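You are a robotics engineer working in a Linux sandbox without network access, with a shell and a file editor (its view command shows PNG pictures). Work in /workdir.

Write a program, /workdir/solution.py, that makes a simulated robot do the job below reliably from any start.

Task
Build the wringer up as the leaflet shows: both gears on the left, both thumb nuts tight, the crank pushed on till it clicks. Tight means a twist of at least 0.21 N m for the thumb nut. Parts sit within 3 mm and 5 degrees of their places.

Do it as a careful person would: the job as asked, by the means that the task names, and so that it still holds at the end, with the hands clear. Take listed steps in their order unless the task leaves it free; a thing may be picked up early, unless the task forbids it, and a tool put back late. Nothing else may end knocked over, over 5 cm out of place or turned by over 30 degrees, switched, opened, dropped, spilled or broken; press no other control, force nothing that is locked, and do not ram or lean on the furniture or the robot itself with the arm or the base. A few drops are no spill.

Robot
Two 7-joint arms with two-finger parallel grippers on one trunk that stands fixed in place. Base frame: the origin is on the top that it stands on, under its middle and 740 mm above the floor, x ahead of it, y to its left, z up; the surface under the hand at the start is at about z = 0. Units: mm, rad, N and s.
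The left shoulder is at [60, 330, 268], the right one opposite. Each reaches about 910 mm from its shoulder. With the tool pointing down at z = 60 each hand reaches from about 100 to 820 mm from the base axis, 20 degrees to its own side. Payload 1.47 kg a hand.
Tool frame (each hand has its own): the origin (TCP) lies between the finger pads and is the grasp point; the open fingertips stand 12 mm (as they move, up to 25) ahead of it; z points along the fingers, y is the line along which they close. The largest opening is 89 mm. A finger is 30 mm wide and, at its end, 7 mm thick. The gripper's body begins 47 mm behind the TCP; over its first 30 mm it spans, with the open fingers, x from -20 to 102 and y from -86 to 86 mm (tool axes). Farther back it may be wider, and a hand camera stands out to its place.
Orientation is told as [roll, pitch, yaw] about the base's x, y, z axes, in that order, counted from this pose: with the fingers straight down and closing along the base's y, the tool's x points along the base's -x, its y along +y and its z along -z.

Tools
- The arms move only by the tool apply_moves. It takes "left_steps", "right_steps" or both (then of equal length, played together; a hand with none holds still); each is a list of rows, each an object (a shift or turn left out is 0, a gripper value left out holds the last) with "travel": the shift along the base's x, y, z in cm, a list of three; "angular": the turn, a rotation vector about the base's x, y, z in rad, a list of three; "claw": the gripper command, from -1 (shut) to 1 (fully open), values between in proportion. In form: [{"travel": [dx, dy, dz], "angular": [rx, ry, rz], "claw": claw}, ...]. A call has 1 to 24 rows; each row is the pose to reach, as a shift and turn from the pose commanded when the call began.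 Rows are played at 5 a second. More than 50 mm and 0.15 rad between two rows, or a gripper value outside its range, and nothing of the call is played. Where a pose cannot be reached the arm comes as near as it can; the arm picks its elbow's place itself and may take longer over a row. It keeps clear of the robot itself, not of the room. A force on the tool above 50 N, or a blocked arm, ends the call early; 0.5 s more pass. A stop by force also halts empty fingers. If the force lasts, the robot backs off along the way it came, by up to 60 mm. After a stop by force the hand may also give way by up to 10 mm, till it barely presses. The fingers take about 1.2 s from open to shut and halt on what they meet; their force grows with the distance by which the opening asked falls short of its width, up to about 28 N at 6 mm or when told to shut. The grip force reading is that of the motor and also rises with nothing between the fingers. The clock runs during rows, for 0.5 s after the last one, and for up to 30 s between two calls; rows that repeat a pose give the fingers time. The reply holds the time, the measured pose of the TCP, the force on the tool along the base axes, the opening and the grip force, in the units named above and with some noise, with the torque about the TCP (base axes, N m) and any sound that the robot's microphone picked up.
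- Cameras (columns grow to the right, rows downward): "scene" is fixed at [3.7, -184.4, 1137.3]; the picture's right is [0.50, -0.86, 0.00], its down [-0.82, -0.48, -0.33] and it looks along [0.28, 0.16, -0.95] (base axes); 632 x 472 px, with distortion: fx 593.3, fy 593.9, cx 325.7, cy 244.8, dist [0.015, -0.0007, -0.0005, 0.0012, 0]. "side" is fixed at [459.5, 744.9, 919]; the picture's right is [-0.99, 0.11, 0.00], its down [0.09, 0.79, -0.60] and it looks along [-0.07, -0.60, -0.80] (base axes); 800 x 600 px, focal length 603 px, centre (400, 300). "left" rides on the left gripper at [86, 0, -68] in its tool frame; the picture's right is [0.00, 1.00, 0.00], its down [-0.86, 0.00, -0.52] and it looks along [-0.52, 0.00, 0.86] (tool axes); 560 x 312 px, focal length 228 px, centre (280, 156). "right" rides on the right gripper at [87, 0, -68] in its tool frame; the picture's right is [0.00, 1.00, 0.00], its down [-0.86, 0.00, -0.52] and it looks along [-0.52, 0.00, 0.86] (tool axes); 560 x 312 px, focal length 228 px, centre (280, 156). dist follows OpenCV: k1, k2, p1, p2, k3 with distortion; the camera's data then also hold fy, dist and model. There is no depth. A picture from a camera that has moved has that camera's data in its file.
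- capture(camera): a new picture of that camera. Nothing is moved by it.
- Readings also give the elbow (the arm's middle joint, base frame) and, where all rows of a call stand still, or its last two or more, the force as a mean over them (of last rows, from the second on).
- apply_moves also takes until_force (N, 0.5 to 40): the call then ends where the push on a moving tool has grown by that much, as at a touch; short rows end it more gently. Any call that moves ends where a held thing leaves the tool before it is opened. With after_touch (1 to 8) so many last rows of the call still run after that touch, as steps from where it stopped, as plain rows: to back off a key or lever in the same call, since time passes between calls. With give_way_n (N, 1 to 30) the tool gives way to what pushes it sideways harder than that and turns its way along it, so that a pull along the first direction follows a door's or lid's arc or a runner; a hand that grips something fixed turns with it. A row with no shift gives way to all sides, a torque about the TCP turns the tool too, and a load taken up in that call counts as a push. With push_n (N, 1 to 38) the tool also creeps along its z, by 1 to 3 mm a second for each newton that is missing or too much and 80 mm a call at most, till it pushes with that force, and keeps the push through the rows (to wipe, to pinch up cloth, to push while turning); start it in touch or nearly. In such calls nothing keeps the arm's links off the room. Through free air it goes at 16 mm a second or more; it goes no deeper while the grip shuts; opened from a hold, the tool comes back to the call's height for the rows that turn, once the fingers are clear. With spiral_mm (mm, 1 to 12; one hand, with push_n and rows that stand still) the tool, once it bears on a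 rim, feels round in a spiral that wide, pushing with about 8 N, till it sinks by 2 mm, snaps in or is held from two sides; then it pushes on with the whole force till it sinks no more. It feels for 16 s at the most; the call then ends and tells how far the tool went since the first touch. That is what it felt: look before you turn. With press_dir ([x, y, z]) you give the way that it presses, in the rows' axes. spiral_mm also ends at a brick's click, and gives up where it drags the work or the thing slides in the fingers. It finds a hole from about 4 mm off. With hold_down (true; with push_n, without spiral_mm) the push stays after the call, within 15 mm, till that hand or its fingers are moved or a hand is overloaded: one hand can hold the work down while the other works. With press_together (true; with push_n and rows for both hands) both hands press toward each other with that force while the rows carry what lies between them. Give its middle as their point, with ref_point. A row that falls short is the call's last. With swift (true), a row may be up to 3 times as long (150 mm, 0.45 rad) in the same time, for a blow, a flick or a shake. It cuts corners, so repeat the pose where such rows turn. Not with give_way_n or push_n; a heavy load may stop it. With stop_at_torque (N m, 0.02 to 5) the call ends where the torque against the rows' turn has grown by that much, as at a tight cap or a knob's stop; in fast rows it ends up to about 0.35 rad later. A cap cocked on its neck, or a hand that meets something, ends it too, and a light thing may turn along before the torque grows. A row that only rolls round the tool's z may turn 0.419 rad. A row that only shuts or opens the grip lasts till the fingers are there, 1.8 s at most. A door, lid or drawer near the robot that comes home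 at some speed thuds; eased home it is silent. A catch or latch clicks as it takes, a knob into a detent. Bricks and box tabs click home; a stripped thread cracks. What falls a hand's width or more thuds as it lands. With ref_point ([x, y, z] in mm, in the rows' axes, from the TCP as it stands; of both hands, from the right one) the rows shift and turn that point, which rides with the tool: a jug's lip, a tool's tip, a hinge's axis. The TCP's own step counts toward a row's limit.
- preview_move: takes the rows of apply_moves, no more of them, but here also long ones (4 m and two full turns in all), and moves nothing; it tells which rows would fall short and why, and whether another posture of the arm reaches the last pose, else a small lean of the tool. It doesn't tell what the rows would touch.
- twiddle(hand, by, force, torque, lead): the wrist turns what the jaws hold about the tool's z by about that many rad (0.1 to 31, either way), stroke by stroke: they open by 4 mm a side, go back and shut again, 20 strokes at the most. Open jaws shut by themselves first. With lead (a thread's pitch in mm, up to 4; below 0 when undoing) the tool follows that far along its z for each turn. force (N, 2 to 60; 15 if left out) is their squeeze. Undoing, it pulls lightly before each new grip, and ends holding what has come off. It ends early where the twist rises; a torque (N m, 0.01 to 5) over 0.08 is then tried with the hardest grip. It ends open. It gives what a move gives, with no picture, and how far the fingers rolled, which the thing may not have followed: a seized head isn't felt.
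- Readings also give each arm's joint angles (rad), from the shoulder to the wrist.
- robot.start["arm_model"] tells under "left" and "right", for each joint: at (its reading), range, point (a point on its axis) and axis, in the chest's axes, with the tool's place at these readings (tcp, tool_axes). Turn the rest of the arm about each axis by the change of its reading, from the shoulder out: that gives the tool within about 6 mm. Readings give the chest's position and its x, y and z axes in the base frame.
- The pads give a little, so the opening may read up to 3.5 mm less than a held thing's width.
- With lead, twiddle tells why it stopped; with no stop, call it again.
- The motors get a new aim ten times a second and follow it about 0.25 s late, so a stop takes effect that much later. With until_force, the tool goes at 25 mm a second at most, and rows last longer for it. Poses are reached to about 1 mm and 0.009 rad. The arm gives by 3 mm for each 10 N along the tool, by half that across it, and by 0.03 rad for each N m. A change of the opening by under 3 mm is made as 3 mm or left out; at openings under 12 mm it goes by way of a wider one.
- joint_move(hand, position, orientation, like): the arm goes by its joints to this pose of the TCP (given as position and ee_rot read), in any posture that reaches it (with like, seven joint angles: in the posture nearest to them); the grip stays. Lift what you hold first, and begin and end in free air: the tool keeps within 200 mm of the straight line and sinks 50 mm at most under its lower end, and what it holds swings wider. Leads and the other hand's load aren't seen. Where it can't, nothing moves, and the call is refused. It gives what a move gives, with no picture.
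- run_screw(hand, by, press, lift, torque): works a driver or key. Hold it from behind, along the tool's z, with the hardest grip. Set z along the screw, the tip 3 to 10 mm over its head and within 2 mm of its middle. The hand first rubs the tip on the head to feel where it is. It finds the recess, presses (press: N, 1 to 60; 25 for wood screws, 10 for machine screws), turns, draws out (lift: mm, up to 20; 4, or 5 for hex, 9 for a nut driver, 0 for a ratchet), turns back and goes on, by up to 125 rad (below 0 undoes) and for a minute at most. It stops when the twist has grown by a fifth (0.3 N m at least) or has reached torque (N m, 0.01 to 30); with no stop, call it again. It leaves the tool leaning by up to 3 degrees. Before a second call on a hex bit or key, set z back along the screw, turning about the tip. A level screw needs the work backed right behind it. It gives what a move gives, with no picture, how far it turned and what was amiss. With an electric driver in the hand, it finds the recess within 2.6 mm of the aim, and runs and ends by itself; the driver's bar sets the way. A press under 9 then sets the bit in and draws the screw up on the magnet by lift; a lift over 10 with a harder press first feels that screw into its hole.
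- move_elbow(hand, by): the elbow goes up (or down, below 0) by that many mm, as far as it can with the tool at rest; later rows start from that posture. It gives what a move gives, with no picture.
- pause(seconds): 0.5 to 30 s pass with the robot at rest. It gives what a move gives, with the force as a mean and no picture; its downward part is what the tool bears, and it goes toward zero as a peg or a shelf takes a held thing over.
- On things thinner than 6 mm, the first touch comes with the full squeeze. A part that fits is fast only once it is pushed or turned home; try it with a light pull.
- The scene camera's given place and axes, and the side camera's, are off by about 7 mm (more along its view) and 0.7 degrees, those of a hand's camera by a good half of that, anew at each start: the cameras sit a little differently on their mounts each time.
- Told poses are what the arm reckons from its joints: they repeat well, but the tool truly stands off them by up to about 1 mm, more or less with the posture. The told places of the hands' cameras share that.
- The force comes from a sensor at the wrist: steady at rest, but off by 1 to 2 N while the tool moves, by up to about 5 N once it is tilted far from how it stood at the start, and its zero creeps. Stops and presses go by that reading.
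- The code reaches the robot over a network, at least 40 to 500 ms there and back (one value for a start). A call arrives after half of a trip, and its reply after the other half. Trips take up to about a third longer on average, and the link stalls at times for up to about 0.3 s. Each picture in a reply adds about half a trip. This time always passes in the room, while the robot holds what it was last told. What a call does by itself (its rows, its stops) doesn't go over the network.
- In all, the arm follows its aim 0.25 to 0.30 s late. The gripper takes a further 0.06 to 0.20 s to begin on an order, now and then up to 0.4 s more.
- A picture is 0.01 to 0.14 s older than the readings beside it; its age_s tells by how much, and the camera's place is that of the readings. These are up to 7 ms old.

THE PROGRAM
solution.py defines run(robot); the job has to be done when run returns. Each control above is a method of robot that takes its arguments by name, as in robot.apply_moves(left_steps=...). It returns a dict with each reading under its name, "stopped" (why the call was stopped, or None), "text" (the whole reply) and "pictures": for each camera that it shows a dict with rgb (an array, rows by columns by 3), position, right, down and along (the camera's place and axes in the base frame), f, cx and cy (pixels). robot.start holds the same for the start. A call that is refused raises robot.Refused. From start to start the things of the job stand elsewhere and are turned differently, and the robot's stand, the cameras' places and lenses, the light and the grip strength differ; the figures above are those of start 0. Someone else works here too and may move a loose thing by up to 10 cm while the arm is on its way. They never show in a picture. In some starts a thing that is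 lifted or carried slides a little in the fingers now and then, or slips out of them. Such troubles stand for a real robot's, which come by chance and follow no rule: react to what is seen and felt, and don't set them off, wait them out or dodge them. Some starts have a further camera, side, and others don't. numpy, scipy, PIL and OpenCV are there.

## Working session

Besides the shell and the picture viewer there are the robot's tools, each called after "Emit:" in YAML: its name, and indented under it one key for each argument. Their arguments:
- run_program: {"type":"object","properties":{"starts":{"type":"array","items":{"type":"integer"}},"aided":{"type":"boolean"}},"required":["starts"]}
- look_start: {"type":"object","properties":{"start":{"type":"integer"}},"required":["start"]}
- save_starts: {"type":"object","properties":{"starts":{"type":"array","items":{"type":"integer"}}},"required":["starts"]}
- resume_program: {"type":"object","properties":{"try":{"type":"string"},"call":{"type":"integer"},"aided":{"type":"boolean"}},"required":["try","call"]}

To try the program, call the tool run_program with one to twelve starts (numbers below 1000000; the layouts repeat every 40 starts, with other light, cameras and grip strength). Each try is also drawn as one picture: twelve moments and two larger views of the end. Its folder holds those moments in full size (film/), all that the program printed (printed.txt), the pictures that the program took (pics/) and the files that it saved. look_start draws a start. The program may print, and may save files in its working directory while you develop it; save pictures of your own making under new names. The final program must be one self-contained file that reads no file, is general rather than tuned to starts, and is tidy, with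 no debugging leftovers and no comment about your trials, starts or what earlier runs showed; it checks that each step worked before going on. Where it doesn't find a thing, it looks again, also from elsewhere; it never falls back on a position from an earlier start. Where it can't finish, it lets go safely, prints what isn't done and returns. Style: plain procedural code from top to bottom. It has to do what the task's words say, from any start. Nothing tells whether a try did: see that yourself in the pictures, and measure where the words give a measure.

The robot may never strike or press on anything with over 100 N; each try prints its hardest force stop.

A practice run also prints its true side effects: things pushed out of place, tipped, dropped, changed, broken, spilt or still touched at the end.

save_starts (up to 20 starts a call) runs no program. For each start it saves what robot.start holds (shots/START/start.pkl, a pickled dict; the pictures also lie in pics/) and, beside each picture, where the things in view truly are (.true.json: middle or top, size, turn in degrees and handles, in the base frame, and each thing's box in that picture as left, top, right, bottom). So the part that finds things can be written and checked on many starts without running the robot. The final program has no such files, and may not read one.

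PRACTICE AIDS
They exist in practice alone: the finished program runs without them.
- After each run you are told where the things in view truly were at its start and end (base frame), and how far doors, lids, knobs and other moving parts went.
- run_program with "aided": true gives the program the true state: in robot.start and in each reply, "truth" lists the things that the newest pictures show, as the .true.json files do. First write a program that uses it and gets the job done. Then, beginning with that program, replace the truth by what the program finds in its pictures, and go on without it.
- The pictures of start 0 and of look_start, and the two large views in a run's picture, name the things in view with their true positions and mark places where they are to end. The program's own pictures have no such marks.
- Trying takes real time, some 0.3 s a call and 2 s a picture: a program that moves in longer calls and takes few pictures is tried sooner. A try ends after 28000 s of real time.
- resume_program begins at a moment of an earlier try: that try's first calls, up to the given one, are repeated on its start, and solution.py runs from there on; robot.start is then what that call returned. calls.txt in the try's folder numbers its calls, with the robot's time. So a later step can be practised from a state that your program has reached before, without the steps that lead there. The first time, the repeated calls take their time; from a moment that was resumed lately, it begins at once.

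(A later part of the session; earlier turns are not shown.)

```bash
cd /workdir && cat src/40_see.py
```

```text
# ---------------------------------------------------------------- pictures

# Hue and its leeway in degrees, and the saturation from which a colour counts, against the table's grey.
COLOURS = {GREEN: (135, 36, 0.22), BRASS: (36, 16, 0.36), BLUE: (222, 24, 0.34), RED: (5, 11, 0.45),
           ORANGE: (19, 8, 0.5), TAN: (31, 9, 0.36), CREAM: (44, 22, 0.12)}
OPPONENTS = np.array([[0.25, 0.25, 0.25], [1.2, -1.2, 0], [0.5, 0.5, -1]], np.float32).T


def told_camera(picture):
    return pose(picture["position"], squared_up([picture["right"], picture["down"], picture["along"]]))


def outlook(hand, joints=None):
    """Where a hand's camera is, now or at other joints, and what of the robot stands before it."""
    stance = {side: joints_of(side) for side in HANDS}
    tools, widths = {side: tool_of(side) for side in HANDS}, {side: opening_of(side) for side in HANDS}
    if joints is not None:
        stance[hand], tools[hand], widths[hand] = joints, tool_poses(world.arms[hand], joints[None])[0], WIDE_OPEN
    arms = [placed_balls(side, stance[side][None], np.zeros((0, 4))) for side in HANDS]
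    return Record(hand=hand, tool=tools[hand], camera=tools[hand] @ world.lenses[hand] @ world.mounts[hand],
                  **world.optics[hand],
                  screens=[Record(shape=gripper(round(widths[side]), side != hand), pose=tools[side])
                           for side in HANDS],
                  balls=np.vstack([np.column_stack([points[0], radii]) for points, radii in arms]))


def make_view(hand, picture):
    """The outlook with its picture, whose colours are set against the table's grey."""
    rgb = cv2.GaussianBlur(picture["rgb"].astype(np.float32), (0, 0), 0.7) + 2
    level = rgb.mean(2)
    grey = (np.abs(np.log(rgb / level[..., None])).max(2) < 0.16) & (level > 60) & (rgb.max(2) < 245)
    if grey.sum() > 500:
        rgb = rgb / np.median(rgb[grey & (level >= np.median(level[grey]))], 0)
    else:
        rgb = rgb / np.percentile(level, 80)
    view = outlook(hand)
    view.told = told_camera(picture)
    view.camera = view.told @ world.mounts[hand]
    view.hsv, view.opponent, view.likeness = cv2.cvtColor(np.float32(rgb), cv2.COLOR_RGB2HSV), rgb @ OPPONENTS, {}
    view.glare = np.clip(level / 25 - 7.9, 0, 1) * np.clip(view.hsv[..., 2] * 8 - 9, 0, 1)
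    return view


def snap(*hands):
    act("pause", seconds=0.5)
    return [make_view(hand, world.robot.capture(camera=hand)["pictures"][hand]) for hand in hands]


def likeness(view, tint):
    """From 0 to 1, how well each pixel suits a tint."""
    if tint not in view.likeness:
        hue, saturation, value = view.hsv.transpose(2, 0, 1)
        if tint in COLOURS:
            wanted, leeway, least = COLOURS[tint]
            off = ((hue - wanted + 180) % 360 - 180) / leeway
            suits = np.exp(-off ** 4) * np.clip(saturation / least * 1.4 - 0.8, 0, 1) * np.clip(value * 14 - 0.8, 0, 1)
        else:
            suits = np.clip(value * 5 - 0.8, 0, 1)
        if tint in (BRASS, RED, TAN, CREAM):
            suits = np.maximum(suits, view.glare)
        if tint in (STEEL, CREAM, WHITE):
            suits = suits * np.clip(5 - saturation * 10, 0, 1)
        view.likeness[tint] = (np.clip(2 - value * 3, 0, 1) if tint == DARK else suits).astype(np.float32)
    return view.likeness[tint]


def project(view, points):
    local = carry(invert(view.camera), points)
    depth = np.maximum(local[..., 2], 1e-3)
    return local[..., :2] / depth[..., None] * view.focal + view.centre, depth


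def on_level(view, pixels, height):
    """Where the rays through these pixels come down to a height."""
    rays = np.column_stack([(pixels - view.centre) / view.focal, np.ones(len(pixels))]) @ view.camera[:3, :3].T
    eye = view.camera[:3, 3]
    return eye + rays * ((eye[2] - height) / np.maximum(-rays[:, 2], 1e-3))[:, None]


def sample(image, pixels):
    return map_coordinates(image, [pixels[..., 1], pixels[..., 0]], order=1, mode="nearest")


def in_sight(view, points, things, rim=4):
    """Which points lie in the picture with neither the robot nor one of the things before them."""
    pixels, depth = project(view, points)
    seen = (depth > 25) & (pixels > rim).all(1) & (pixels < view.size - 1 - rim).all(1)
    eye = view.camera[:3, 3]
    for grow, group in ((0.8, view.screens), (-0.2, things)):
        for thing in group:
            back = invert(thing.pose)
            seen[seen] = ~blocked(thing.shape, carry(back, eye), carry(back, points[seen]), grow)
    rays, centres = points[seen] - eye, view.balls[:, :3] - eye
    length = np.linalg.norm(rays, axis=1, keepdims=True)
    along = np.clip(rays @ centres.T / length, 0, length)
    seen[seen] = ((centres ** 2).sum(1) - along * (2 * rays @ centres.T / length - along)
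                  > (view.balls[:, 3] + 4) ** 2).all(1)
    return seen


# ---------------------------------------------------------------- fitting solids to edges

def visible_edges(view, thing, others, spacing=2.5):
    """Points along the edges of a thing that the view shows, with their normals in the picture."""
    shape, eye = thing.shape, carry(invert(thing.pose), view.camera[:3, 3])
    rows = np.vstack([creases(shape), limbs(shape, eye)])
    pixel = np.linalg.norm(rows[:, :3] - eye, axis=1) / view.focal
    rows = rows[np.diff(np.floor(np.cumsum(np.minimum(EDGE_STEP / pixel / spacing, 1))), prepend=0) > 0]
    rows = rows[in_sight(view, carry(thing.pose, rows[:, :3]), [thing, *others])]
    rays = rows[:, :3] - eye
    across = np.cross(unit(rays), rows[:, 3:6])
    weight = np.linalg.norm(across, axis=1)
    across = unit(across * np.sign((across * rows[:, 6:9]).sum(1, keepdims=True)))
    pixel = np.linalg.norm(rays, axis=1, keepdims=True) / view.focal
    contour, near_contour = (~blocked(shape, eye, eye + 3 * (rays + across * step), 0) for step in (0.3, 3 * pixel))
    use = (contour | ~near_contour) & (weight > 0.25)
    points = carry(thing.pose, rows[use, :3])
    pixels, depth = project(view, points)
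    along = unit(project(view, points + 0.1 * rows[use, 3:6] @ thing.pose[:3, :3].T)[0] - pixels)
    normal = along[:, ::-1] * [1, -1]
    outward = project(view, points + 0.1 * across[use] @ thing.pose[:3, :3].T)[0] - pixels
    normal *= np.sign((normal * outward).sum(1, keepdims=True))
    slope = np.column_stack([normal * view.focal, -(normal * (pixels - view.centre)).sum(1)]) / depth[:, None]
    return Record(points=points, pixels=pixels, normal=normal, slope=slope @ view.camera[:3, :3].T,
                  tint=rows[use, 9].astype(int), contour=contour[use],
                  weight=weight[use] * np.where(contour[use], 1, 0.5) * np.clip(EDGE_STEP / pixel[use, 0] / 2, 1, 2))


def edge_profiles(view, edges, reach):
    """For steps along each normal: where exactly an edge peaks there, and how much it looks like the thing's."""
    steps = np.arange(-reach - 2, reach + 2.1, 0.5)
    pixels = edges.pixels[:, None] + steps[:, None] * edges.normal[:, None]
    colour = np.stack([sample(view.opponent[..., channel], pixels) for channel in range(3)], 2)
    suits = np.zeros(pixels.shape[:2])
    for tint in set(edges.tint):
        suits[edges.tint == tint] = sample(likeness(view, tint), pixels[edges.tint == tint])
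    change = np.linalg.norm(colour[:, 4:-2] - colour[:, 2:-4], axis=2)
    before, here, after = change[:, :-2], change[:, 1:-1], change[:, 2:]
    inner, outer = suits[:, :-8], suits[:, 8:]
    lone = (edges.contour & (edges.tint != WHITE) & (edges.tint != STEEL))[:, None]
    strength = here / np.clip(colour[:, 4:-4, 0] + 0.3, 0.5, 1)
    strength = np.clip(strength / 0.08 - 0.2, 0, 1) * (0.7 + 0.3 * np.minimum(strength / 0.25, 1))
    merit = (here >= before) & (here > after)
    merit = merit * strength * np.minimum(1.3 * inner, 1) * (1 - 0.6 * outer * lone)
    return steps[4:-4] + 0.25 * (before - after) / np.minimum(before - 2 * here + after, -1e-6), merit


def twist_rows(edges, pivot):
    """How far each edge point moves in the picture for a shift and a turn in the pivot's axes."""
    axes = pivot[:3, :3]
    return np.hstack([edges.slope @ axes, np.cross(edges.points - pivot[:3, 3], edges.slope) @ axes])


def leeway(mm, degrees):
    return np.concatenate([np.broadcast_to(mm, 3), np.radians(np.broadcast_to(degrees, 3))])


def fit(views, thing, spread, reaches, pivot=None, anchors=(), others=(), view_spread=(0.05, 0.01),
        mount_spread=(0.01, 0.005)):
    """Moves a thing, the hands and their cameras, each within its spread, till the edges suit the pictures.

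    spread holds in the pivot's axes. The anchors stand still and lend their edges; the others only hide.
    A thing in a hand goes with that hand's view. Gives the thing's pose, the share of its outline that
    the pictures bear out, its uncertainty and the corrections of the cameras' mounts.
    """
    pivot = pose(middle(thing)) if pivot is None else pivot
    spreads = np.concatenate([spread] + [leeway(*mount_spread)] * 2 + [leeway(*view_spread)] * len(views))
    change = np.zeros((len(spreads) // 6, 6))
    links = [[(3 + index, view.tool), (1 + HANDS.index(view.hand), view.camera)] for index, view in enumerate(views)]
    own_links = [link[0] for link, view in zip(links, views) if view.hand == getattr(thing, "hand", None)][-1:]
    own_links.append((0, pivot))

    def moved(start, chain):
        for block, about in chain[::-1]:
            start = nudge(about, change[block]) @ invert(about) @ start
        return start

    for reach in reaches:
        now = Record(shape=thing.shape, pose=moved(thing.pose, own_links))
        rows, found, merit, weight, outline = [], [], [], [], []
        for view, chain in zip(views, links):
            view = Record(**{**vars(view), "camera": moved(view.camera, chain)})
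            for subject in (now, *anchors):
                edges = visible_edges(view, subject, [one for one in (now, *anchors, *others) if one is not subject],
                                      2.5 if subject is now else 5)
                block_rows = np.zeros((len(edges.points), *change.shape))
                for sign, (block, about) in [(-1, link) for link in chain] + [(1, link) for link in own_links]:
                    if sign < 0 or subject is now:
                        block_rows[:, block] += sign * twist_rows(edges, about)
                places, merits = edge_profiles(view, edges, reach)
                rows.append(block_rows.reshape(-1, len(spreads)))
                found.append(places)
                merit.append(merits)
                weight.append(edges.weight * np.where(edges.tint == STEEL, 0.4, 1))
                outline.append(edges.contour * np.where(edges.tint == thing.shape.tint[0], 1, 0.5) * (subject is now))
        rows, found, merit, weight, outline = map(np.concatenate, (rows, found, merit, weight, outline))
        step, every = np.zeros(len(spreads)), np.arange(len(rows))
        for width in reach * np.array([0.6, 0.5, 0.4, 0.3]):
            scores = merit * np.exp(-0.5 * ((found - (rows @ step)[:, None]) / width) ** 2)
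            best = scores.argmax(1)
            weighted = rows.T * (weight * scores[every, best] / max(width, 0.8) ** 2)
            information = weighted @ rows + np.diag(spreads ** -2.0)
            step = np.linalg.solve(information, weighted @ found[every, best] - change.ravel() / spreads ** 2)
        change += step.reshape(-1, 6)
    borne = (merit * (np.abs(found - (rows @ step)[:, None]) < 1.2)).max(1, initial=0)
    return Record(pose=moved(thing.pose, own_links), support=np.minimum(borne / 0.5, 1) @ outline / (outline.sum() + 2),
                  seen=outline.sum(), doubt=np.sqrt(np.diag(np.linalg.inv(information))[:6]),
                  mounts={hand: nudge(np.eye(4), change[1 + index]) for index, hand in enumerate(HANDS)})


# ---------------------------------------------------------------- finding things

def rested(kind, down, height=0):
    """The pose of a kind that lies with this direction down, its middle over the origin."""
    axis = np.cross(down, -Z)
    tilt = turn(unit(axis) if axis.any() else Y, np.degrees(np.arccos(np.clip(down @ -Z, -1, 1))))
    points = carry(tilt, hulls(kind.shape).reshape(-1, 3))
    centre = carry(tilt, (kind.shape.low + kind.shape.high) / 2)
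    return shift(-centre[0], -centre[1], height - points[:, 2].min()) @ tilt


def open_ground(view, things, within=950):
    """The pixels that show the table's level with nothing known before it."""
    columns, lines = np.meshgrid(*(np.arange(1.5, size, 4) for size in view.size))
    points = on_level(view, np.column_stack([columns.ravel(), lines.ravel()]), 11)
    free = in_sight(view, points, things, 0) & (np.linalg.norm(points - view.camera[:3, 3], axis=1) < within)
    return cv2.resize(free.reshape(lines.shape).astype(np.float32), tuple(view.size)) > 0.99


def brightness(view, tint):
    """A picture in which things of a tint stand out as bright."""
    if tint in (WHITE, CREAM):
        pale = np.log(view.hsv[..., 2] + 0.15) * 2.5 + likeness(view, CREAM) * 0.3
        return pale - 2 * (1 - likeness(view, WHITE))
    return likeness(view, tint)


def outline_match(view, kind, free, place, lies, slide):
    """Slides each way to lie over the level around a place; gives for each the best score and its pose.

    The score is the share of the outline that lies on a step up to the kind's colour.
    """
    eye, size = view.camera[:3, 3], np.linalg.norm(kind.shape.high - kind.shape.low)
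    cell = max(project(view, place)[1] / view.focal * 0.8, size / 90)
    pieces = hulls(kind.shape)[kind.shape.tint == kind.tint]
    outlines = []
    for lie in lies:
        rays = carry(shift(*place[:2]) @ lie, pieces) - eye
        outlines.append((eye + rays * (place[2] - eye[2]) / np.minimum(rays[..., 2:], -20) - place)[..., :2] / cell)
    half, margin = int(min(np.abs(outlines).max(), 120)) + 2, int(slide / cell) + 1
    grid = np.arange(-half - margin, half + margin + 1) * cell
    pixels = project(view, place + np.stack([*np.meshgrid(grid, grid), np.zeros((len(grid),) * 2)], 2))[0]
    pixels = pixels.astype(np.float32)
    flat = cv2.remap(brightness(view, kind.tint), pixels, None, cv2.INTER_LINEAR, borderMode=cv2.BORDER_REPLICATE)
    known = cv2.remap(free.astype(np.float32), pixels, None, cv2.INTER_LINEAR)
    down, right = np.gradient(cv2.GaussianBlur(flat, (0, 0), 0.8))
    scale = known / np.maximum(np.hypot(down, right), 0.14)
    flux = -np.gradient(down * scale, axis=0) - np.gradient(right * scale, axis=1)
    filled = (np.clip(flat, 0, 1) - 1) * known if kind.tint in COLOURS and kind.tint != CREAM else 0 * flat
    results = []
    for lie, outline in zip(lies, outlines):
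        stencil = np.zeros((2 * half + 1,) * 2, np.uint8)
        for piece in outline:
            cv2.fillConvexPoly(stencil, cv2.convexHull(np.round((piece + half) * 16).astype(np.int32)), 1, shift=4)
        stencil = cv2.GaussianBlur(stencil.astype(np.float32), (0, 0), 0.6)
        length = np.hypot(*np.gradient(stencil)).sum() + 1
        scores = cv2.matchTemplate(flux / length + filled / (stencil.sum() + 1), stencil, cv2.TM_CCORR)
        line, column = np.unravel_index(scores.argmax(), scores.shape)
        results.append((float(scores.max()), shift(*place[:2] + (np.array([column, line]) - margin) * cell) @ lie))
    return results


def detect(view, kind, free, near, lie, angles, slide):
    """The best score and pose of a thing of this kind that lies so near a place."""
    found = shift(*near[:2]) @ lie
    for turns, reach in ((angles, slide), ((-6, -3, 0, 3, 6) if len(angles) > 1 else (0,), 8)):
        place = middle(Record(shape=kind.shape, pose=found))
        lies = [turn(Z, angle) @ shift(*-place[:2]) @ found for angle in turns]
        score, found = max(outline_match(view, kind, free, place, lies, reach), key=lambda one: one[0])
    return score, found


def search_upright(views, kind, xs, ys):
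    """Tries a large thing at each place of a grid, facing the robot, and fits it where its edges step most."""
    rows = creases(kind.shape)
    rows = rows[rows[:, 9] == kind.tint]
    rows = rows[::len(rows) // 90]
    pairs = np.stack([rows[:, :3] - 7 * rows[:, 6:9], rows[:, :3] + 7 * rows[:, 6:9]])
    grid = np.array([(x, y, 0) for x in xs for y in ys], np.float32)
    images = [np.pad(np.where(open_ground(view, [], 1e9), brightness(view, kind.tint), np.nan), 1,
                     constant_values=np.nan) for view in views]
    best = -np.inf, None
    for angle in range(-12, 13, 3):
        lie, total = turn(Z, angle) @ rested(kind, kind.rests[0]), 0
        for view, image in zip(views, images):
            pixels = project(view, carry(lie, pairs)[:, :, None] + grid)[0]
            pixels = np.clip(pixels + 1.5, 0, view.size + 1).astype(int)
            inner, outer = image[pixels[..., 1], pixels[..., 0]]
            total = total + np.nansum(np.clip(inner - outer, -0.5, 0.5), 0)
        best = max(best, (total.max(), pose(grid[total.argmax()]) @ lie), key=lambda one: one[0])
    return fit(views, Record(shape=kind.shape, pose=best[1]), leeway((10, 10, 1), (0.2, 0.2, 3)), (6, 4, 3, 2),
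               mount_spread=(2, 0.3))


def plan_look(target, reach, span, aside_of):
    """A plan for a steep, clear view of the ground within span of the target, well aside of some cameras; or None."""
    ground = target + span * np.array([X, Y, -X, -Y, 0 * X])
    plans = []
    for farther, dip in ((1, 80), (1, 62), (1.3, 80), (1, 48), (1.3, 60), (1.6, 72), (1.5, 42)):
        for plan in aims("left", target, [(reach * farther, dip)]) + aims("right", target, [(reach * farther, dip)]):
            view = outlook(plan.hand, plan.track[0])
            view.screens = [view.screens[HANDS.index(plan.hand)]]
            if all(unit(target - camera[:3, 3]) @ view.camera[:3, 2] < 0.86 for camera in aside_of):
                plan.hidden = 1 - in_sight(view, ground, tall_things()).mean()
                plan.cost += 4 * plan.hidden + farther - dip / 40
                plans.append(plan)
        if any(plan.hidden == 0 for plan in plans):
            break
    return min(plans, key=effort, default=None)
```

```bash
cd /workdir && cat src/45_map.py src/50_hold.py
```

```text
# ---------------------------------------------------------------- the map of the table

def new_part(kind, place=None):
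    return Record(kind=kind, shape=kind.shape, pose=place, hand=None, sure=False, fitted=False, support=0)


def is_large(kind):
    return np.max(kind.shape.high - kind.shape.low) > 60


def heading_of(matrix):
    return np.degrees(np.arctan2(-matrix[0, 1], matrix[1, 1]))


def tall_things(without=None):
    return [thing for thing in obstacles(without) if thing.shape.high[2] > 45]


def map_cells(height):
    xs, ys = np.arange(0, 800, MAP_CELL), world.frame.pose[1, 3] + np.arange(-WORK_SPAN, WORK_SPAN, MAP_CELL)
    return np.stack(np.broadcast_arrays(xs[:, None], ys, float(height)), 2)


def overhead(views, height):
    """The mean of the views as seen from straight above, sharp at one height, without the known things."""
    points, total, weights = map_cells(height), 0, 1e-9
    for view in views:
        pixels, depth = project(view, points)
        pixels = pixels.astype(np.float32)
        weight = cv2.remap(open_ground(view, obstacles()).astype(np.float32), pixels, None, cv2.INTER_LINEAR)
        weight = (weight * (depth > 50) * (300 / np.maximum(depth, 100)) ** 2)[..., None]
        total = total + weight * cv2.remap(cv2.cvtColor(view.hsv, cv2.COLOR_HSV2RGB), pixels, None, cv2.INTER_LINEAR)
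        weights = weights + weight
    return Record(points=points, known=weights[..., 0] > 0.01, likeness={}, glare=0,
                  hsv=cv2.cvtColor(np.float32(total / weights), cv2.COLOR_RGB2HSV))


def table_top(views):
    """Which cells of the map lie on the table."""
    plan = overhead(views, 0)
    grey = cv2.erode(np.uint8(plan.known & (plan.hsv[..., 1] < 0.3)), np.ones((5, 5), np.uint8))
    outline = max(cv2.findContours(grey, cv2.RETR_EXTERNAL, cv2.CHAIN_APPROX_SIMPLE)[0], key=cv2.contourArea)
    return cv2.fillConvexPoly(0 * grey, cv2.convexHull(outline), 1) > 0


def leads(views, kind):
    """Places where the map shows a patch of a kind's colour and size, the likeliest first."""
    points = carry(rested(kind, kind.rests[0], kind.rack), hulls(kind.shape)[kind.shape.tint == kind.tint])
    extent, large = np.ptp(points, axis=(0, 1))[:2], is_large(kind)
    plan = overhead(views, points[..., 2].mean() if large else 10)
    bright = brightness(plan, kind.tint)
    if kind.tint in (WHITE, CREAM):
        bright = np.clip(bright - np.median(bright[plan.known]), -0.2, 1)
    bright, extent = np.float32(bright * plan.known * world.table), extent if large else np.minimum(extent, 20)
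    scores = []
    for angle in range(0, 180, 6 if large else 180):
        core, whole = (cv2.fillConvexPoly(np.zeros((121, 121), np.float32), np.int32(
            cv2.boxPoints(((60, 60), extent / MAP_CELL + rim, angle)).round()), 1) for rim in (0, 9))
        scores.append(cv2.filter2D(bright, -1, core / core.sum() - 0.7 * (whole - core) / (whole - core).sum()))
    scores, places = np.max(scores, 0), []
    while len(places) < 12 and scores.max() > 0.08:
        places.append(plan.points[np.unravel_index(scores.argmax(), scores.shape)])
        scores[np.linalg.norm(plan.points - places[-1], axis=2) < (40 if large else 26)] = 0
    return places


def showing(views, thing, most=4):
    """The nearest views in which a good part of the thing is in sight."""
    points = carry(thing.pose, creases(thing.shape)[::12, :3])
    shares = [in_sight(view, points, tall_things(thing)).mean() for view in views]
    ranges = [apart(view.camera, thing.pose) / max(share, 0.01) for view, share in zip(views, shares)]
    return [views[index] for index in np.argsort(ranges)[:most] if shares[index] > 0.45]


def examine(views, part, reaches=(5, 3, 2), slide=6):
    """Fits a lying part to the views that show it."""
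    views, part.support = showing(views, part), 0
    if views:
        loose = part.kind.rack > 0
        upright = pose(middle(part)) @ turn(Z, heading_of(part.pose))
        spread = leeway((slide, slide, 2 if loose else 0.4), (0.7, 2, 4) if loose else (0.5, 0.5, 10))
        result = fit(views, part, spread, reaches, upright, others=tall_things(part), view_spread=(0.6, 0.08))
        part.pose, part.support = result.pose, result.support


def identify(views, place, kinds):
    """The part, of one of these kinds and lying in any way, that suits the views best near a place."""
    guesses = []
    for view, kind in itertools.product(views, kinds):
        free, slide = open_ground(view, obstacles()), 38 if is_large(kind) else 22
        centre = pose(kind.shape.centre[kind.shape.tint == kind.tint].mean(0))
        for down, height in itertools.product(kind.rests, {kind.rack, 0}):
            angles = np.arange(0, max(kind.turns, 1) if down @ Z < -0.99 else 360, 10)
            score, found = detect(view, kind, free, place, rested(kind, down, height), angles, slide)
            guesses.append((score, new_part(kind, found)))
            if kind.turns == 360:
                about = pose((found @ centre)[:3, 3])
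                guesses.append((score, new_part(kind, about @ HALF_TURNS[1] @ invert(about) @ found)))
    parts = [part for _, part in sorted(guesses, key=lambda guess: -guess[0])[:6 * len(views)]]
    for part in parts:
        examine(views, part)
    return max(parts, key=lambda part: part.support + 0.04 * part.pose[2, 2])


def missing(kinds):
    return [part for part in world.parts if part.kind in kinds and not part.sure]


def claim(found):
    """Enters a sighting in the map, with the rack that it lies on."""
    for part in missing([found.kind])[:1]:
        part.pose, part.support, part.sure = found.pose, found.support, True
        if part.kind.turns == 180 and part.pose[1, 1] < 0:
            part.pose = part.pose @ HALF_TURNS[1]
        level = pose(part.pose[:3, 3]) @ turn(Z, heading_of(part.pose))
        if part.kind.rack and carry(part.pose, corners(part.shape))[:, 2].min() > 7:
            world.racks.append(Record(shape=CRADLE if part.kind in (DRIVEN, TOP) else RACK, pose=level))


def look_closely(place, kinds):
    """Looks at a place, from up to three sides, till it is clear what lies there; gives the views."""
    views = []
    for enough in (0.86, 0.74, 0.62):
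        plan = plan_look(place, 280 if is_large(kinds[0]) else 200, 25, [view.camera for view in views])
        if plan is None:
            break
        views.append(view_from(plan))
        found = identify(views, place, kinds)
        if found.support > enough:
            claim(found)
        if not 0.25 + 0.1 * len(views) < found.support <= enough:
            break
    return views


def follow_leads(views):
    fresh = []
    for kinds in FAMILIES:
        if views and missing(kinds):
            for place in leads(views, kinds[0])[:len(missing(kinds)) + 2]:
                if missing(kinds) and room(place[None], 0, [part for part in world.parts if part.sure]) > 4:
                    fresh += look_closely(place, kinds)
    return fresh


def survey(centre, scatter):
    """Views of the whole table from high above."""
    views = []
    for hand in HANDS:
        side = np.sign(world.arms[hand].shoulder[1])
        for x, y in ((190, 560), (470, 500), (470, 170), (200, 130)):
            target = np.array([x, centre + side * y, 0]) + world.dice.uniform(-1, 1, 3) * [scatter, scatter, 0]
            plans = aims(hand, target, ((450, 85), (520, 70)))
            if plans:
                views.append(view_from(min(plans, key=effort)))
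        park(hand)
    return views


def calibrate(views):
    """Looks at the frame from very different sides, to learn how the cameras sit on the hands."""
    for hand in HANDS:
        plans = aims(hand, middle(world.frame), ((290, 55), (300, 85), (380, 45), (480, 35)))
        chosen = sorted(plans, key=effort)[:1]
        while len(chosen) < min(5, len(plans)):
            chosen.append(max(plans, key=lambda plan: min(
                np.linalg.norm(difference(plan.path[0], other.path[0])[1]) for other in chosen) - 0.5 * plan.cost))
        views += [view_from(plan) for plan in chosen]
        park(hand)
    result = fit(views, world.frame, leeway((5, 5, 0.6), (0.05, 0.05, 2)), (6, 4, 3, 2, 2), others=[world.leaflet],
                 view_spread=(0.5, 0.08), mount_spread=((3, 3, 6), 0.4))
    world.frame.pose, world.mounts = result.pose, result.mounts
    for view in views:
        view.camera = view.told @ world.mounts[view.hand]


def map_table():
    """Finds the frame, the leaflet and the parts. What lies beyond them is kept clear of, unseen."""
    unknown = Record(shape=solid([box(220, 1200, -1500, 1500, 0, 270, DARK)]), pose=np.eye(4))
    world.fixtures.append(unknown)
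    for hand in HANDS:
        park(hand)
    views = []
    for scatter in (0, 80, 120):
        views += survey(0, scatter)
        frame = search_upright(views, FRAME, np.arange(150, 650, 10), np.arange(-600, 600, 10))
        x, y = frame.pose[:2, 3]
        leaflet = search_upright(views, LEAFLET, x + np.arange(100, 500, 10), y + np.arange(-300, 300, 10))
        if min(frame.support, leaflet.support) > 0.4:
            break
    else:
        raise Setback("the frame and its leaflet were not found")
    world.frame = Record(shape=FRAME.shape, pose=frame.pose)
    world.leaflet = Record(shape=LEAFLET_STAND, pose=shift(*leaflet.pose[:2, 3]) @ turn(Z, heading_of(leaflet.pose)))
    unknown.shape = solid([box(220, 1200, y + side * WORK_SPAN, y + side * 2000, 0, 270, DARK) for side in BOTH])
    world.unknown, world.fixtures = [unknown], [world.fixtures[0], world.frame, world.leaflet]
    calibrate(views)
    world.table = table_top(views)
    world.parts = [new_part(kind) for kind in KINDS for _ in range(kind.count)]
    follow_leads(follow_leads(views))


def find_again(part):
    """Looks for a part where it was last known to be, and then all over the table."""
    for scatter in (None, 40, 80, 120):
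        if scatter:
            views = survey(np.clip(world.frame.pose[1, 3], -200, 200), scatter)
        else:
            plan = part.pose is not None and plan_look(middle(part) * [1, 1, 0], 360, 110, [])
            views = [view_from(plan)] if plan else []
        follow_leads(views)
        if part.sure:
            return
    raise Setback(f"the {part.kind.name} was not found")


# ---------------------------------------------------------------- taking and putting down

def way_down(tool):
    """The poses by which the tool comes down to a grasp."""
    way = unit(Z - tool[:3, 2])
    return [pose(way / way[2] * height) @ tool for height in (85, 40, 15, 0)]


def reaches(hand, hold, part, lies):
    """The plans that bring the open hand round a part, for each of the poses in which it might lie."""
    things, plans = obstacles(part) + world.racks + world.unknown, []
    for lie in lies:
        for spare, gap, price in ((16, 5, 0), (11, 1.5, 1), (8, 0, 3)):
            path, rows = way_down(lie @ hold.pose), hand_balls(hold.width + spare)
            if hand_fits(path, rows, things, gap):
                plan = posture(hand, path, rows, things, gap)
                if plan:
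                    plans.append(Record(**vars(plan) | {"cost": plan.cost + price}, hold=hold,
                                        opening=hold.width + spare, lie=lie))
                    break
    return plans


def fittings(hand, hold, step):
    """The plans that bring a part, so held, to its place in the wringer."""
    plans = []
    for twin in step.kind.twins:
        path = [tool_at(step, twin, invert(hold.pose), stop) for stop in step.stops]
        plan = posture(hand, path, hand_balls(hold.width + 7), obstacles() + world.unknown, 0,
                       spare=1.2 if step.kind is NUT else 0)
        if plan:
            plans.append(Record(**vars(plan) | {"cost": plan.cost + 0.8 * (hold.pose[2, 2] > -0.99)}, twin=twin))
    return plans


def tool_at(step, twin, grip, stop):
    """Where the tool is when the part in it is so many mm short of its release."""
    return world.frame.pose @ pose(step.way * stop) @ step.release @ twin @ invert(grip)


def best_pair(firsts, seconds):
    """The cost of the two plans that go best together, and those plans; or None."""
    pairs = [(first.cost + second.cost + 0.25 * np.abs(first.track[0] - second.track[0]).max(), first, second)
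             for first in firsts for second in seconds]
    return min(pairs, key=lambda pair: pair[0], default=None)


def plan_transfer(part, lie, offers):
    """The best way to take a part that lies so and to fit it with the same grip, or None."""
    if lie[:3, :3] @ part.kind.ready @ -Z < 0.96:
        return None
    lies = [lie @ twin for twin in part.kind.twins]
    pairs = [best_pair(reaches(hand, hold, part, lies), plans) for hand, hold, plans in offers]
    return min(filter(None, pairs), key=lambda pair: pair[0], default=None)


def go_in(plan):
    """Moves to the start of a plan whose path leads in among things, and notes the way out."""
    go(plan)
    world.way_out[plan.hand] = plan.path


def come_out(hand):
    """Leaves by the way that the hand came in."""
    path, world.way_out[hand] = world.way_out[hand], None
    if path:
        way = unit(path[0][:3, 3] - path[-1][:3, 3])
        left = (path[0][:3, 3] - tool_of(hand)[:3, 3]) @ way
        if left > 30:
            glide(hand, pose(way * 25) @ tool_of(hand), 8, guard=25)
        if left > 3:
            glide(hand, pose(way * ((path[0][:3, 3] - tool_of(hand)[:3, 3]) @ way)) @ tool_of(hand), 14)


def pick_up(part, plan):
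    hand, hold, expected = plan.hand, plan.hold, part.pose
    set_opening(hand, plan.opening)
    go_in(plan)
    examine(snap(hand), part, (8, 5, 3, 2))
    if part.support < 0.6 or apart(part.pose, expected) > 8:
        part.pose, part.sure = expected, False
        raise Setback(f"the {part.kind.name} is not where it was")
    tool = part.pose @ invert(expected) @ plan.path[-1]
    for stop in way_down(tool)[1::2]:
        arrived = glide(hand, stop, 10, guard=7)
    if not arrived:
        if apart(tool_of(hand), tool) > 3:
            part.sure = False
            raise Setback(f"the fingers met something on their way to the {part.kind.name}")
        glide(hand, shift(z=0.7) @ tool_of(hand))
    set_opening(hand, 0)
    if not hold.width - 4.5 < opening_of(hand) < hold.width + 3:
        part.sure = False
        set_opening(hand, plan.opening)
        raise Setback(f"the {part.kind.name} was not caught")
    world.load[hand], part.hand, part.width = part, hand, opening_of(hand)
    part.grip = shift(z=(tool[:3, 3] - tool_of(hand)[:3, 3]) @ tool[:3, 2]) @ invert(hold.pose)
    come_out(hand)


def put_down(part, plan):
    hand = part.hand
    go_in(plan)
    glide(hand, plan.path[2], 10, guard=6)
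    glide(hand, shift(z=-2) @ plan.path[-1], 3, guard=3)
    let_go(part, sure=False)
    set_opening(hand, plan.opening)
    come_out(hand)
    look_closely(middle(part), [part.kind])


def loose_holds(part):
    """Ways to take a part as it lies, only to move it, the most upright first."""
    for lean, twin, (centre, closing, width) in itertools.product(
            (0, 20, -20, 35, -35, 50, -50, 65, -65), part.kind.twins[:6], part.kind.pinches):
        centre, closing = carry(part.pose @ twin, np.array(centre)), (part.pose @ twin)[:3, :3] @ closing
        if abs(closing[2]) < 0.6:
            level, angle = unit(closing * [1, 1, 0]), np.radians(abs(lean))
            back = np.cross(level, Z) * (-1 if lean < 0 else 1)
            corner = centre * [1, 1, 0] + back * 15.5 * (1 - abs(lean) / 45) + Z * max(centre[2] - 10, 2)
            tips = corner - 15.5 * (np.cos(angle) * back - np.sin(angle) * Z)
            for side in BOTH:
                hold = grasp(tips, side * level, -np.cos(angle) * Z - np.sin(angle) * back, width)
                if hand_fits([hold.pose], hand_balls(width + 11), [part], -0.5):
                    yield Record(pose=invert(part.pose) @ hold.pose, width=width)


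def free_lies(part, resting):
    """Poses on the open table, near the part and the frame, for a part that rests so."""
    inner = cv2.erode(np.uint8(world.table), np.ones((41, 41), np.uint8), borderValue=0) > 0
    spots = map_cells(0)[::14, ::14][inner[::14, ::14]]
    things, rows = obstacles(part) + world.racks + world.unknown, balls(part.shape)
    spots = spots[(room(spots + 30 * Z, 0, things, 45) > 0) & (spots[:, 0] > 150)]
    order = np.linalg.norm(spots - middle(part), axis=1) + np.linalg.norm(spots - middle(world.frame), axis=1)
    for spot, angle in itertools.product(spots[np.argsort(order)[:40]], range(0, 360, 45)):
        lie = pose(spot) @ turn(Z, angle) @ resting
        if room(carry(shift(z=0.6) @ lie, rows[:, :3]), rows[:, 3], things, 25).min() > 0:
            yield lie


def takes(part, holds, lie):
    """Plans to take a part that lies so, by these holds and either hand."""
    return (plan for hold in holds for hand in HANDS for plan in reaches(hand, hold, part, [lie]))


def plan_put(part, holds, resting, serves):
    """The plans to take a part by one of the holds and to put it down, resting so, where that serves; or None."""
    picks = list(itertools.islice(takes(part, holds, part.pose), 10))
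    for lie in free_lies(part, resting) if picks else ():
        pairs = (best_pair([pick], reaches(pick.hand, pick.hold, part, [lie])) for pick in picks)
        pair = next(filter(None, pairs), None)
        if pair and serves(lie):
            return pair[1:]
    return None


def plan_relay(part, offers):
    """The plans to put a part down ready for fitting, or else where it can be turned so next; or None."""
    holds = list(loose_holds(part))
    ready, as_it_lies = rested(part.kind, part.kind.ready), rested(part.kind, -part.pose[2, :3])
    turning = [hold for hold in holds if hand_fits([ready @ hold.pose], hand_balls(hold.width + 8), [], 0)]

    def helps(lie):
        if ready[2, :3] @ as_it_lies[2, :3] > 0.8:
            return plan_transfer(part, lie @ invert(as_it_lies) @ ready, offers)
        return any(takes(part, turning, lie))

    return (plan_put(part, turning, ready, lambda lie: plan_transfer(part, lie, offers))
            or plan_put(part, holds, as_it_lies, helps))


def relay(part, offers):
    """Moves or turns a part that can't be fitted from where it lies."""
    plans = plan_relay(part, offers)
    if plans is None:
        part.sure = False
        raise Setback(f"the {part.kind.name} can't be taken where it lies")
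    pick_up(part, plans[0])
    put_down(part, plans[1])
```

```bash
cd /workdir && cat src/60_fit.py src/70_run.py dev.py; cat lib.py t_route.py t_view.py t_plan.py
```

```text
# ---------------------------------------------------------------- fitting parts to the wringer

GRIP_LEEWAY = leeway((3, 0.7, 3), (1, 5, 1))
SLIPS = [shift(), shift(z=5), shift(x=5), shift(x=-5), turn(Y, 9), turn(Y, -9)]


def near_frame(without):
    return [part for part in world.parts if part.fitted and part is not without] + [world.leaflet]


def measure_grip(part, hands):
    """Measures how the part sits in the fingers, as seen against the frame."""
    views, tool = snap(*hands), tool_of(part.hand)
    results = []
    for slip in SLIPS:
        part.pose = tool @ slip @ part.grip
        results.append(fit(views, part, GRIP_LEEWAY, (7, 4, 3, 2), tool, [world.frame], near_frame(part), (0.7, 0.1),
                           (0.3, 0.03)))
        if results[-1].support > 0.7:
            break
    best = max(results, key=lambda result: result.support)
    part.support = best.support
    if best.support > 0.35:
        part.pose, part.grip = best.pose, invert(tool) @ best.pose


def information(view, part, pivot):
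    edges = visible_edges(view, part, [world.frame, *near_frame(part)])
    rows = twist_rows(edges, pivot)
    return rows.T * (edges.weight * edges.contour * np.where(edges.tint == STEEL, 0.3, 1)) @ rows


def post_watcher(part, plan):
    """Brings the other hand's camera to where it adds most to what the holding hand's camera sees."""
    hand, tool = part.hand, tool_of(part.hand)
    part.pose = tool @ part.grip
    points, radii = placed_balls(hand, np.vstack([plan.track, joints_of(hand)]), hand_balls(part.width + 10, part))
    company = points.reshape(-1, 3), np.tile(radii + 5, len(points))
    known = np.diag(GRIP_LEEWAY ** -2) + 0.3 * information(outlook(hand), part, tool)
    levers = np.array([np.hstack([np.eye(3), np.cross(corner, np.eye(3))])
                       for corner in carry(part.grip, corners(part.shape))])
    stances = itertools.product((165, 220, 300, 420), (12, 30, 50))
    plans = aims(OTHER[hand], middle(part), list(stances), company)
    for watch in plans:
        doubt = np.linalg.inv(known + information(outlook(watch.hand, watch.track[0]), part, tool))
        watch.cost = 0.1 * effort(watch) + 0.5 * np.log(np.einsum("nij,jk,nik->", levers, doubt, levers))
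    if not plans:
        return [hand]
    set_opening(OTHER[hand], WIDE_OPEN)
    go(min(plans, key=lambda watch: watch.cost))
    return [OTHER[hand], hand]


def line_up(part, step, twin, hands):
    """Measures and corrects till the part stands in line before its entry."""
    for _ in range(3):
        measure_grip(part, hands)
        target = tool_at(step, twin, part.grip, step.stops[2])
        error = np.linalg.norm(carry(target @ part.grip, corners(part.shape)) - carry(part.pose, corners(part.shape)),
                               axis=1).max()
        settle(part.hand, target)
        if error < 1.5:
            return


def insert(part, step, plan):
    """Takes a held part to its release, under a force guard; gives the hands that watched."""
    hand, twin = part.hand, plan.twin
    go_in(plan)
    measure_grip(part, [hand])
    glide(hand, tool_at(step, twin, part.grip, step.stops[0]), 10, guard=8)
    if not glide(hand, tool_at(step, twin, part.grip, step.stops[2]), 10, guard=8):
        raise Setback(f"the {step.name} touched before its entry")
    hands = post_watcher(part, plan)
    way = world.frame.pose[:3, :3] @ step.way
    for attempt in range(4):
        line_up(part, step, twin, hands)
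        overshoot = 2 if step.kind is not BLOCK else 0
        glide(hand, tool_at(step, twin, part.grip, -overshoot), 5, guard=step.push)
        short = (tool_of(hand) - tool_at(step, twin, part.grip, 0))[:3, 3] @ way
        if short < 2:
            return hands
        glide(hand, tool_at(step, twin, part.grip, step.stops[2]), 8, guard=25)
    raise Setback(f"the {step.name} did not go in")


def tighten(hand):
    for _ in range(8):
        reply = act("twiddle", hand=hand, by=20.0, lead=1.25, torque=0.3)
        if "twist" in reply["text"]:
            return


def inspect(part, step, hands):
    """How far a part that was let go sits from its seat, in mm and degrees, and the support for that."""
    views, seat = snap(*hands), world.frame.pose @ step.seat
    results = []
    for lift in (0, 5, 10):
        part.pose = pose(step.way * lift) @ seat
        results.append(fit(views, part, leeway(2, 3), (4, 3, 2), None, [world.frame], near_frame(part), (0.7, 0.1),
                           (0.3, 0.03)))
    best = max(results, key=lambda result: result.support)
    part.pose, part.support = best.pose, best.support
    travel, spin = difference(seat, best.pose)
    return travel, np.degrees(spin)


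def fetch(step):
    """Takes up a part for a step, so that it can be fitted; gives it and the plan for fitting it."""
    spares = [part for part in world.parts if part.kind is step.kind and not part.fitted]
    offers = [(hand, hold, plans) for hand in HANDS for hold in step.kind.grasps
              if (plans := fittings(hand, hold, step))]
    for _ in range(3):
        if not any(part.sure for part in spares):
            find_again(spares[0])
        found = [part for part in spares if part.sure]
        choices = [(*pair, part) for part in found if (pair := plan_transfer(part, part.pose, offers))]
        if choices:
            _, pick, plan, part = min(choices, key=lambda choice: choice[0])
            pick_up(part, pick)
            return part, plan
        relay(found[0], offers)
    raise Setback(f"the {step.name} could not be brought to hand")


def do_step(step):
    part, plan = fetch(step)
    hand = part.hand
    hands = insert(part, step, plan)
    width = part.width
    let_go(part, sure=True)
    part.fitted = True
    if step.kind is NUT:
        tighten(hand)
    set_opening(hand, width + 8)
    come_out(hand)
    inspect(part, step, hands)
    part.pose = world.frame.pose @ step.seat


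def build(steps):
    for step in list(steps):
        for _ in range(5):
            try:
                do_step(step)
                steps.remove(step)
                break
            except Setback as trouble:
                print(f"{step.name}: {trouble}")
                if any(world.load.values()):
                    return
                for hand in HANDS:
                    come_out(hand)
        else:
            return


def run(robot):
    wake_up(robot)
    steps = list(STEPS)
    map_table()
    build(steps)
    for hand in HANDS:
        park(hand)


# ======== development only
import pickle, time, traceback, base64, zlib, io, sys
RESUME = None
_log = open('log.txt', 'w'); _shots = []; _n = [0]
np.set_printoptions(suppress=True, precision=1, linewidth=200)
def say(*a):
    _log.write(f"[{_n[0]} {world.reading['time']:.0f}] " + ' '.join(str(x) for x in a) + '\n'); _log.flush()
def rv(m): return np.r_[m[:3, 3], np.degrees(Rotation.from_matrix(m[:3, :3]).as_rotvec())]
class Spy:
    def __init__(s, r): s.r, s.start, s.Refused = r, r.start, r.Refused
    def __getattr__(s, name):
        def call(**k):
            try: r = getattr(s.r, name)(**k)
            except s.r.Refused as e:
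                say('REFUSED', name, k.get('hand'), str(e)[:300]); raise
            _n[0] += 1
            if name == 'capture':
                h = k['camera']; _shots.append((_n[0], h, {**r['pictures'][h], 'rgb': cv2.imencode('.png', r['pictures'][h]['rgb'])[1]}, {a: b for a, b in world.reading.items() if a not in ('pictures', 'text')}, r.get('truth')))
            else:
                extra = [l for l in r['text'].split('\n') if not l.startswith(('time:', 'left_', 'right_', 'chest'))]
                if r['stopped'] or extra:
                    h = k.get('hand') or ('left' if 'left_steps' in k else 'right')
                    say('  ', name, h, r[h + '_position'], r[h + '_ft_force'], r[h + '_gripper_width'], '|', ' / '.join(extra)[:400] or r['stopped'])
            return r
        return call
class _P(pickle.Pickler):
    def persistent_id(s, o):
        for i, k in enumerate(KINDS + [FRAME]):
            if o is k: return ('k', i)
            if o is k.shape: return ('s', i)
class _U(pickle.Unpickler):
    def persistent_load(s, p): k = (KINDS + [FRAME])[p[1]]; return k if p[0] == 'k' else k.shape
def _state():
    f = io.BytesIO(); _P(f).dump({k: v for k, v in vars(world).items() if k not in ('robot', 'reading')}); return zlib.compress(f.getvalue())
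def _restore(b): vars(world).update(_U(io.BytesIO(zlib.decompress(b))).load())
_marks = []
def _wrap(name, after, before=None):
    f = globals()[name]
    def g(*a, **k):
        t = time.process_time(); m = before(*a, **k) if before else None
        if name in ('measure_grip', 'inspect', 'pick_up', 'look_closely', 'find_again'): _marks.append((name, _n[0], _state()))
        r = f(*a, **k); x = after(r, m, *a, **k)
        if x is not None: say(name, x, f'cpu {time.process_time() - t:.1f}')
        return r
    globals()[name] = g
def _step_start(step):
    say('=====', step.name); open(f'ck_{STEPS.index(step):02d}_{_n[0]}.bin', 'wb').write(_state())
_wrap('do_step', lambda r, m, s: 'ok', _step_start)
_wrap('identify', lambda r, m, v, p, k: f'{len(v)} views at {p[:2]}: {r.kind.name} {r.support:.2f} {middle(r)} up {r.pose[2, :3]}')
_wrap('calibrate', lambda r, m, v: f"{rv(world.frame.pose)} {rv(world.mounts['left'])} {rv(world.mounts['right'])}")
_wrap('pick_up', lambda r, m, p, plan: f'{p.kind.name} {plan.hand} sup {p.support:.2f} moved {(p.pose - m)[:3, 3]} width {p.width} cost {plan.cost:.1f} lean {np.degrees(np.arccos(-plan.path[0][2, 2])):.0f}', lambda p, plan: p.pose)
_wrap('put_down', lambda r, m, p, plan: f'{p.kind.name} at {plan.path[-1][:3, 3]}')
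_wrap('measure_grip', lambda r, m, p, h: f'{len(h)} sup {p.support:.2f} change {rv(invert(m) @ p.grip)} at {rv(invert(world.frame.pose) @ p.pose)}', lambda p, h: p.grip)
_wrap('post_watcher', lambda r, m, p, plan: f'{r} cam {(outlook(r[0]).camera[:3, 3] - middle(p)).round()}')
_wrap('inspect', lambda r, m, p, s, h: f'{r} sup {p.support:.2f}')
_wrap('insert', lambda r, m, p, s, plan: f'at {rv(invert(world.frame.pose) @ tool_of(p.hand) @ p.grip)} F {world.reading[p.hand + "_ft_force"]}')
_wrap('plan_relay', lambda r, m, *a: r is not None)
_wrap('route', lambda r, m, *a: 'none' if r is None else None)
_wrap('find_again', lambda r, m, p: p.kind.name)
_print = print
def print(*a): say('PRINT', *a); _print(*a)
_run = run
def run(robot):
    global wake_up, map_table
    t = time.time(); world.reading = robot.start
    if RESUME:
        def wake_up(r):
            _restore(base64.b64decode(RESUME[2])); world.robot = r; _n[0] = RESUME[1]; del STEPS[:RESUME[0]]
            world.reading = r.pause(seconds=0.5)
        def map_table(): pass
    try: _run(Spy(robot))
    except BaseException: say(traceback.format_exc()); _print(traceback.format_exc()[-600:])
    say('END real', round(time.time() - t), 'cpu', round(time.process_time()))
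    pickle.dump((_shots, _marks), open('shots.pkl', 'wb'))
# loads the source modules into one namespace for offline work
import glob,pickle,json,sys,os,time
import numpy as np
np.set_printoptions(suppress=True,precision=2,linewidth=200)
for _f in sorted(glob.glob('/workdir/src/[0-9]*.py')): exec(compile(open(_f).read(),_f,'exec'))
NAMES={k.name:k for k in KINDS}; NAMES['crank handle']=CRANK
def truth(s):
    th={}
    for f in glob.glob(f'/workdir/shots/{s}/pics/*.true.json'):
        for t in json.load(open(f))['things']: th[(t['name'],tuple(t['centre']))]=t
    return list(th.values())
def start(s): return pickle.load(open(f'/workdir/shots/{s}/start.pkl','rb'))
def true_pose(t):
    n=t['name']; c=np.array(t['centre']); a=t['yaw']
    if n=='leaflet': return pose([*c[:2],0])@turn(Z,a+90)@shift(-96.5)
    k=NAMES[n]
    if k in(DRIVEN,TOP): return pose(c)@turn(Z,a+180)@shift(0,4.5 if k is DRIVEN else -4)
    if k is CRANK: return pose(c)@turn(Z,a)@shift(-35,35)@turn(Y,-90)
    return pose([*c[:2],t['foot_top_z'][0]])@turn(Z,a+90)
from lib import *
def load(s,run='008'):
    data,am,th=pickle.load(open(f'runs/{run}_start{s}/data.pkl','rb'))
    st=start(s); world.robot=Record(start=st); wake_up(world.robot)
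    return data,th
if __name__=='__main__':
  for s in (3,10,27,12):
    data,th=load(s)
    lf=next(t for t in th if t['name']=='leaflet'); dr=next(t for t in th if t['name']=='driven roller')
    world.fixtures+=[Record(shape=LEAFLET_STAND,pose=true_pose(lf)),Record(shape=FRAME.shape,pose=shift(dr['centre'][0]+90,dr['centre'][1]-312))]
    rng=np.random.default_rng(1); n=f=0; T=0;L=0
    for i in range(25):
        a,b=rng.choice(len(data),2,replace=False); h=data[a][1]
        if data[b][1]!=h: continue
        world.reading=dict(data[a][3]); world.reading[OTHER[h]+'_joint angles']=world.parking[OTHER[h]].track[0]
        t0=time.time(); g=np.array(data[b][3][h+'_joint angles']); r=route(h,g,[]); T+=time.time()-t0; n+=1
        if r is None: f+=1; print(s,h,joints_of(h),g, slack(h,np.array([joints_of(h),g]),hand_balls(89),obstacles(),25,other_arm(h)))
        else: L+=len(r)
    print(s,n,f,T/n,L/(n-f))
from t_route import *
def mosaic(ims,cols,name='v/a.png',k=1):
    ims=[cv2.resize(i,None,fx=k,fy=k,interpolation=cv2.INTER_AREA if k<1 else cv2.INTER_CUBIC) if k!=1 else i for i in ims]
    while len(ims)%cols: ims.append(0*ims[0])
    cv2.imwrite(name,np.vstack([np.hstack(ims[i:i+cols]) for i in range(0,len(ims),cols)]))
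def view_of(d):
    world.reading=d[3]; return make_view(d[1],d[2])
if __name__=='__main__':
    data,th=load(int(sys.argv[1])); tags=sys.argv[2].split(',')
    mosaic([d[2]['rgb'][...,::-1] for d in data if d[0] in tags],3)
from t_ortho import *
def scene(s):
    st=start(s); wake_up(Record(start=st)); th=truth(s)
    for f in glob.glob(f'runs/008_start{s}/data.pkl'): th=pickle.load(open(f,'rb'))[2]
    lf=next(t for t in th if t['name']=='leaflet'); dr=next(t for t in th if t['name']=='driven roller')
    x,y=round(dr['centre'][0]+90,-1),round(dr['centre'][1]-311,-1)
    world.frame=Record(shape=FRAME.shape,pose=shift(x,y)); world.leaflet=Record(shape=LEAFLET_STAND,pose=true_pose(lf))
    world.fixtures+=[world.frame,world.leaflet]; world.unknown=[Record(shape=solid([box(220,1200,y+q*WORK_SPAN,y+q*2000,0,270,DARK) for q in BOTH]),pose=np.eye(4))]
    c=map_cells(0); world.table=(c[...,0]<700)&(c[...,1]>y-490)
    world.parts=[new_part(k) for k in KINDS for _ in range(k.count)]
    for t in th:
        if t['name'] in NAMES:
            p=true_pose(t)
            if t['name']=='feed board' and t.get('tilt',0)>15: p=pose(t['centre'])@turn(Y,-t['tilt'])@shift(z=-4)
            claim(new_part(NAMES[t['name']],p))
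if __name__=='__main__':
  for s in map(int,sys.argv[1:]):
    try: scene(s)
    except StopIteration: continue
    out=[]; t0=time.time()
    for st in STEPS:
        spares=[p for p in world.parts if p.kind is st.kind and not p.fitted and p.sure]
        if not spares: out.append('?'); continue
        offers=[(h,hold,pl) for h in HANDS for hold in st.kind.grasps if (pl:=fittings(h,hold,st))]
        ch=[(*pr,p) for p in spares if (pr:=plan_transfer(p,p.pose,offers))]
        if ch: c,a,b,p=min(ch,key=lambda c:c[0]); out.append(f'{a.hand[0]}{c:.1f}')
        elif not offers: p=spares[0]; out.append(f'NOOFFER({st.name})')
        else:
            p=spares[0]; t1=time.time(); o=''
            for _ in range(3):
                pr=plan_relay(p,offers)
                if not pr: o+='FAIL('+st.name+')'; break
                o+=f'R{np.degrees(np.arccos(-pr[0].path[0][2,2])):.0f}/{np.degrees(np.arccos(-pr[1].path[0][2,2])):.0f}'; p.pose=pr[1].lie
                if p.kind is BOARD: p.pose=shift(*p.pose[:2,3])@turn(Z,heading_of(p.pose))
                if plan_transfer(p,p.pose,offers): break
            out.append(o+f':{time.time()-t1:.0f}s')
        p.fitted=True; p.pose=world.frame.pose@st.seat
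    print(s,world.frame.pose[:2,3],' '.join(out),round(time.time()-t0),flush=True)
```

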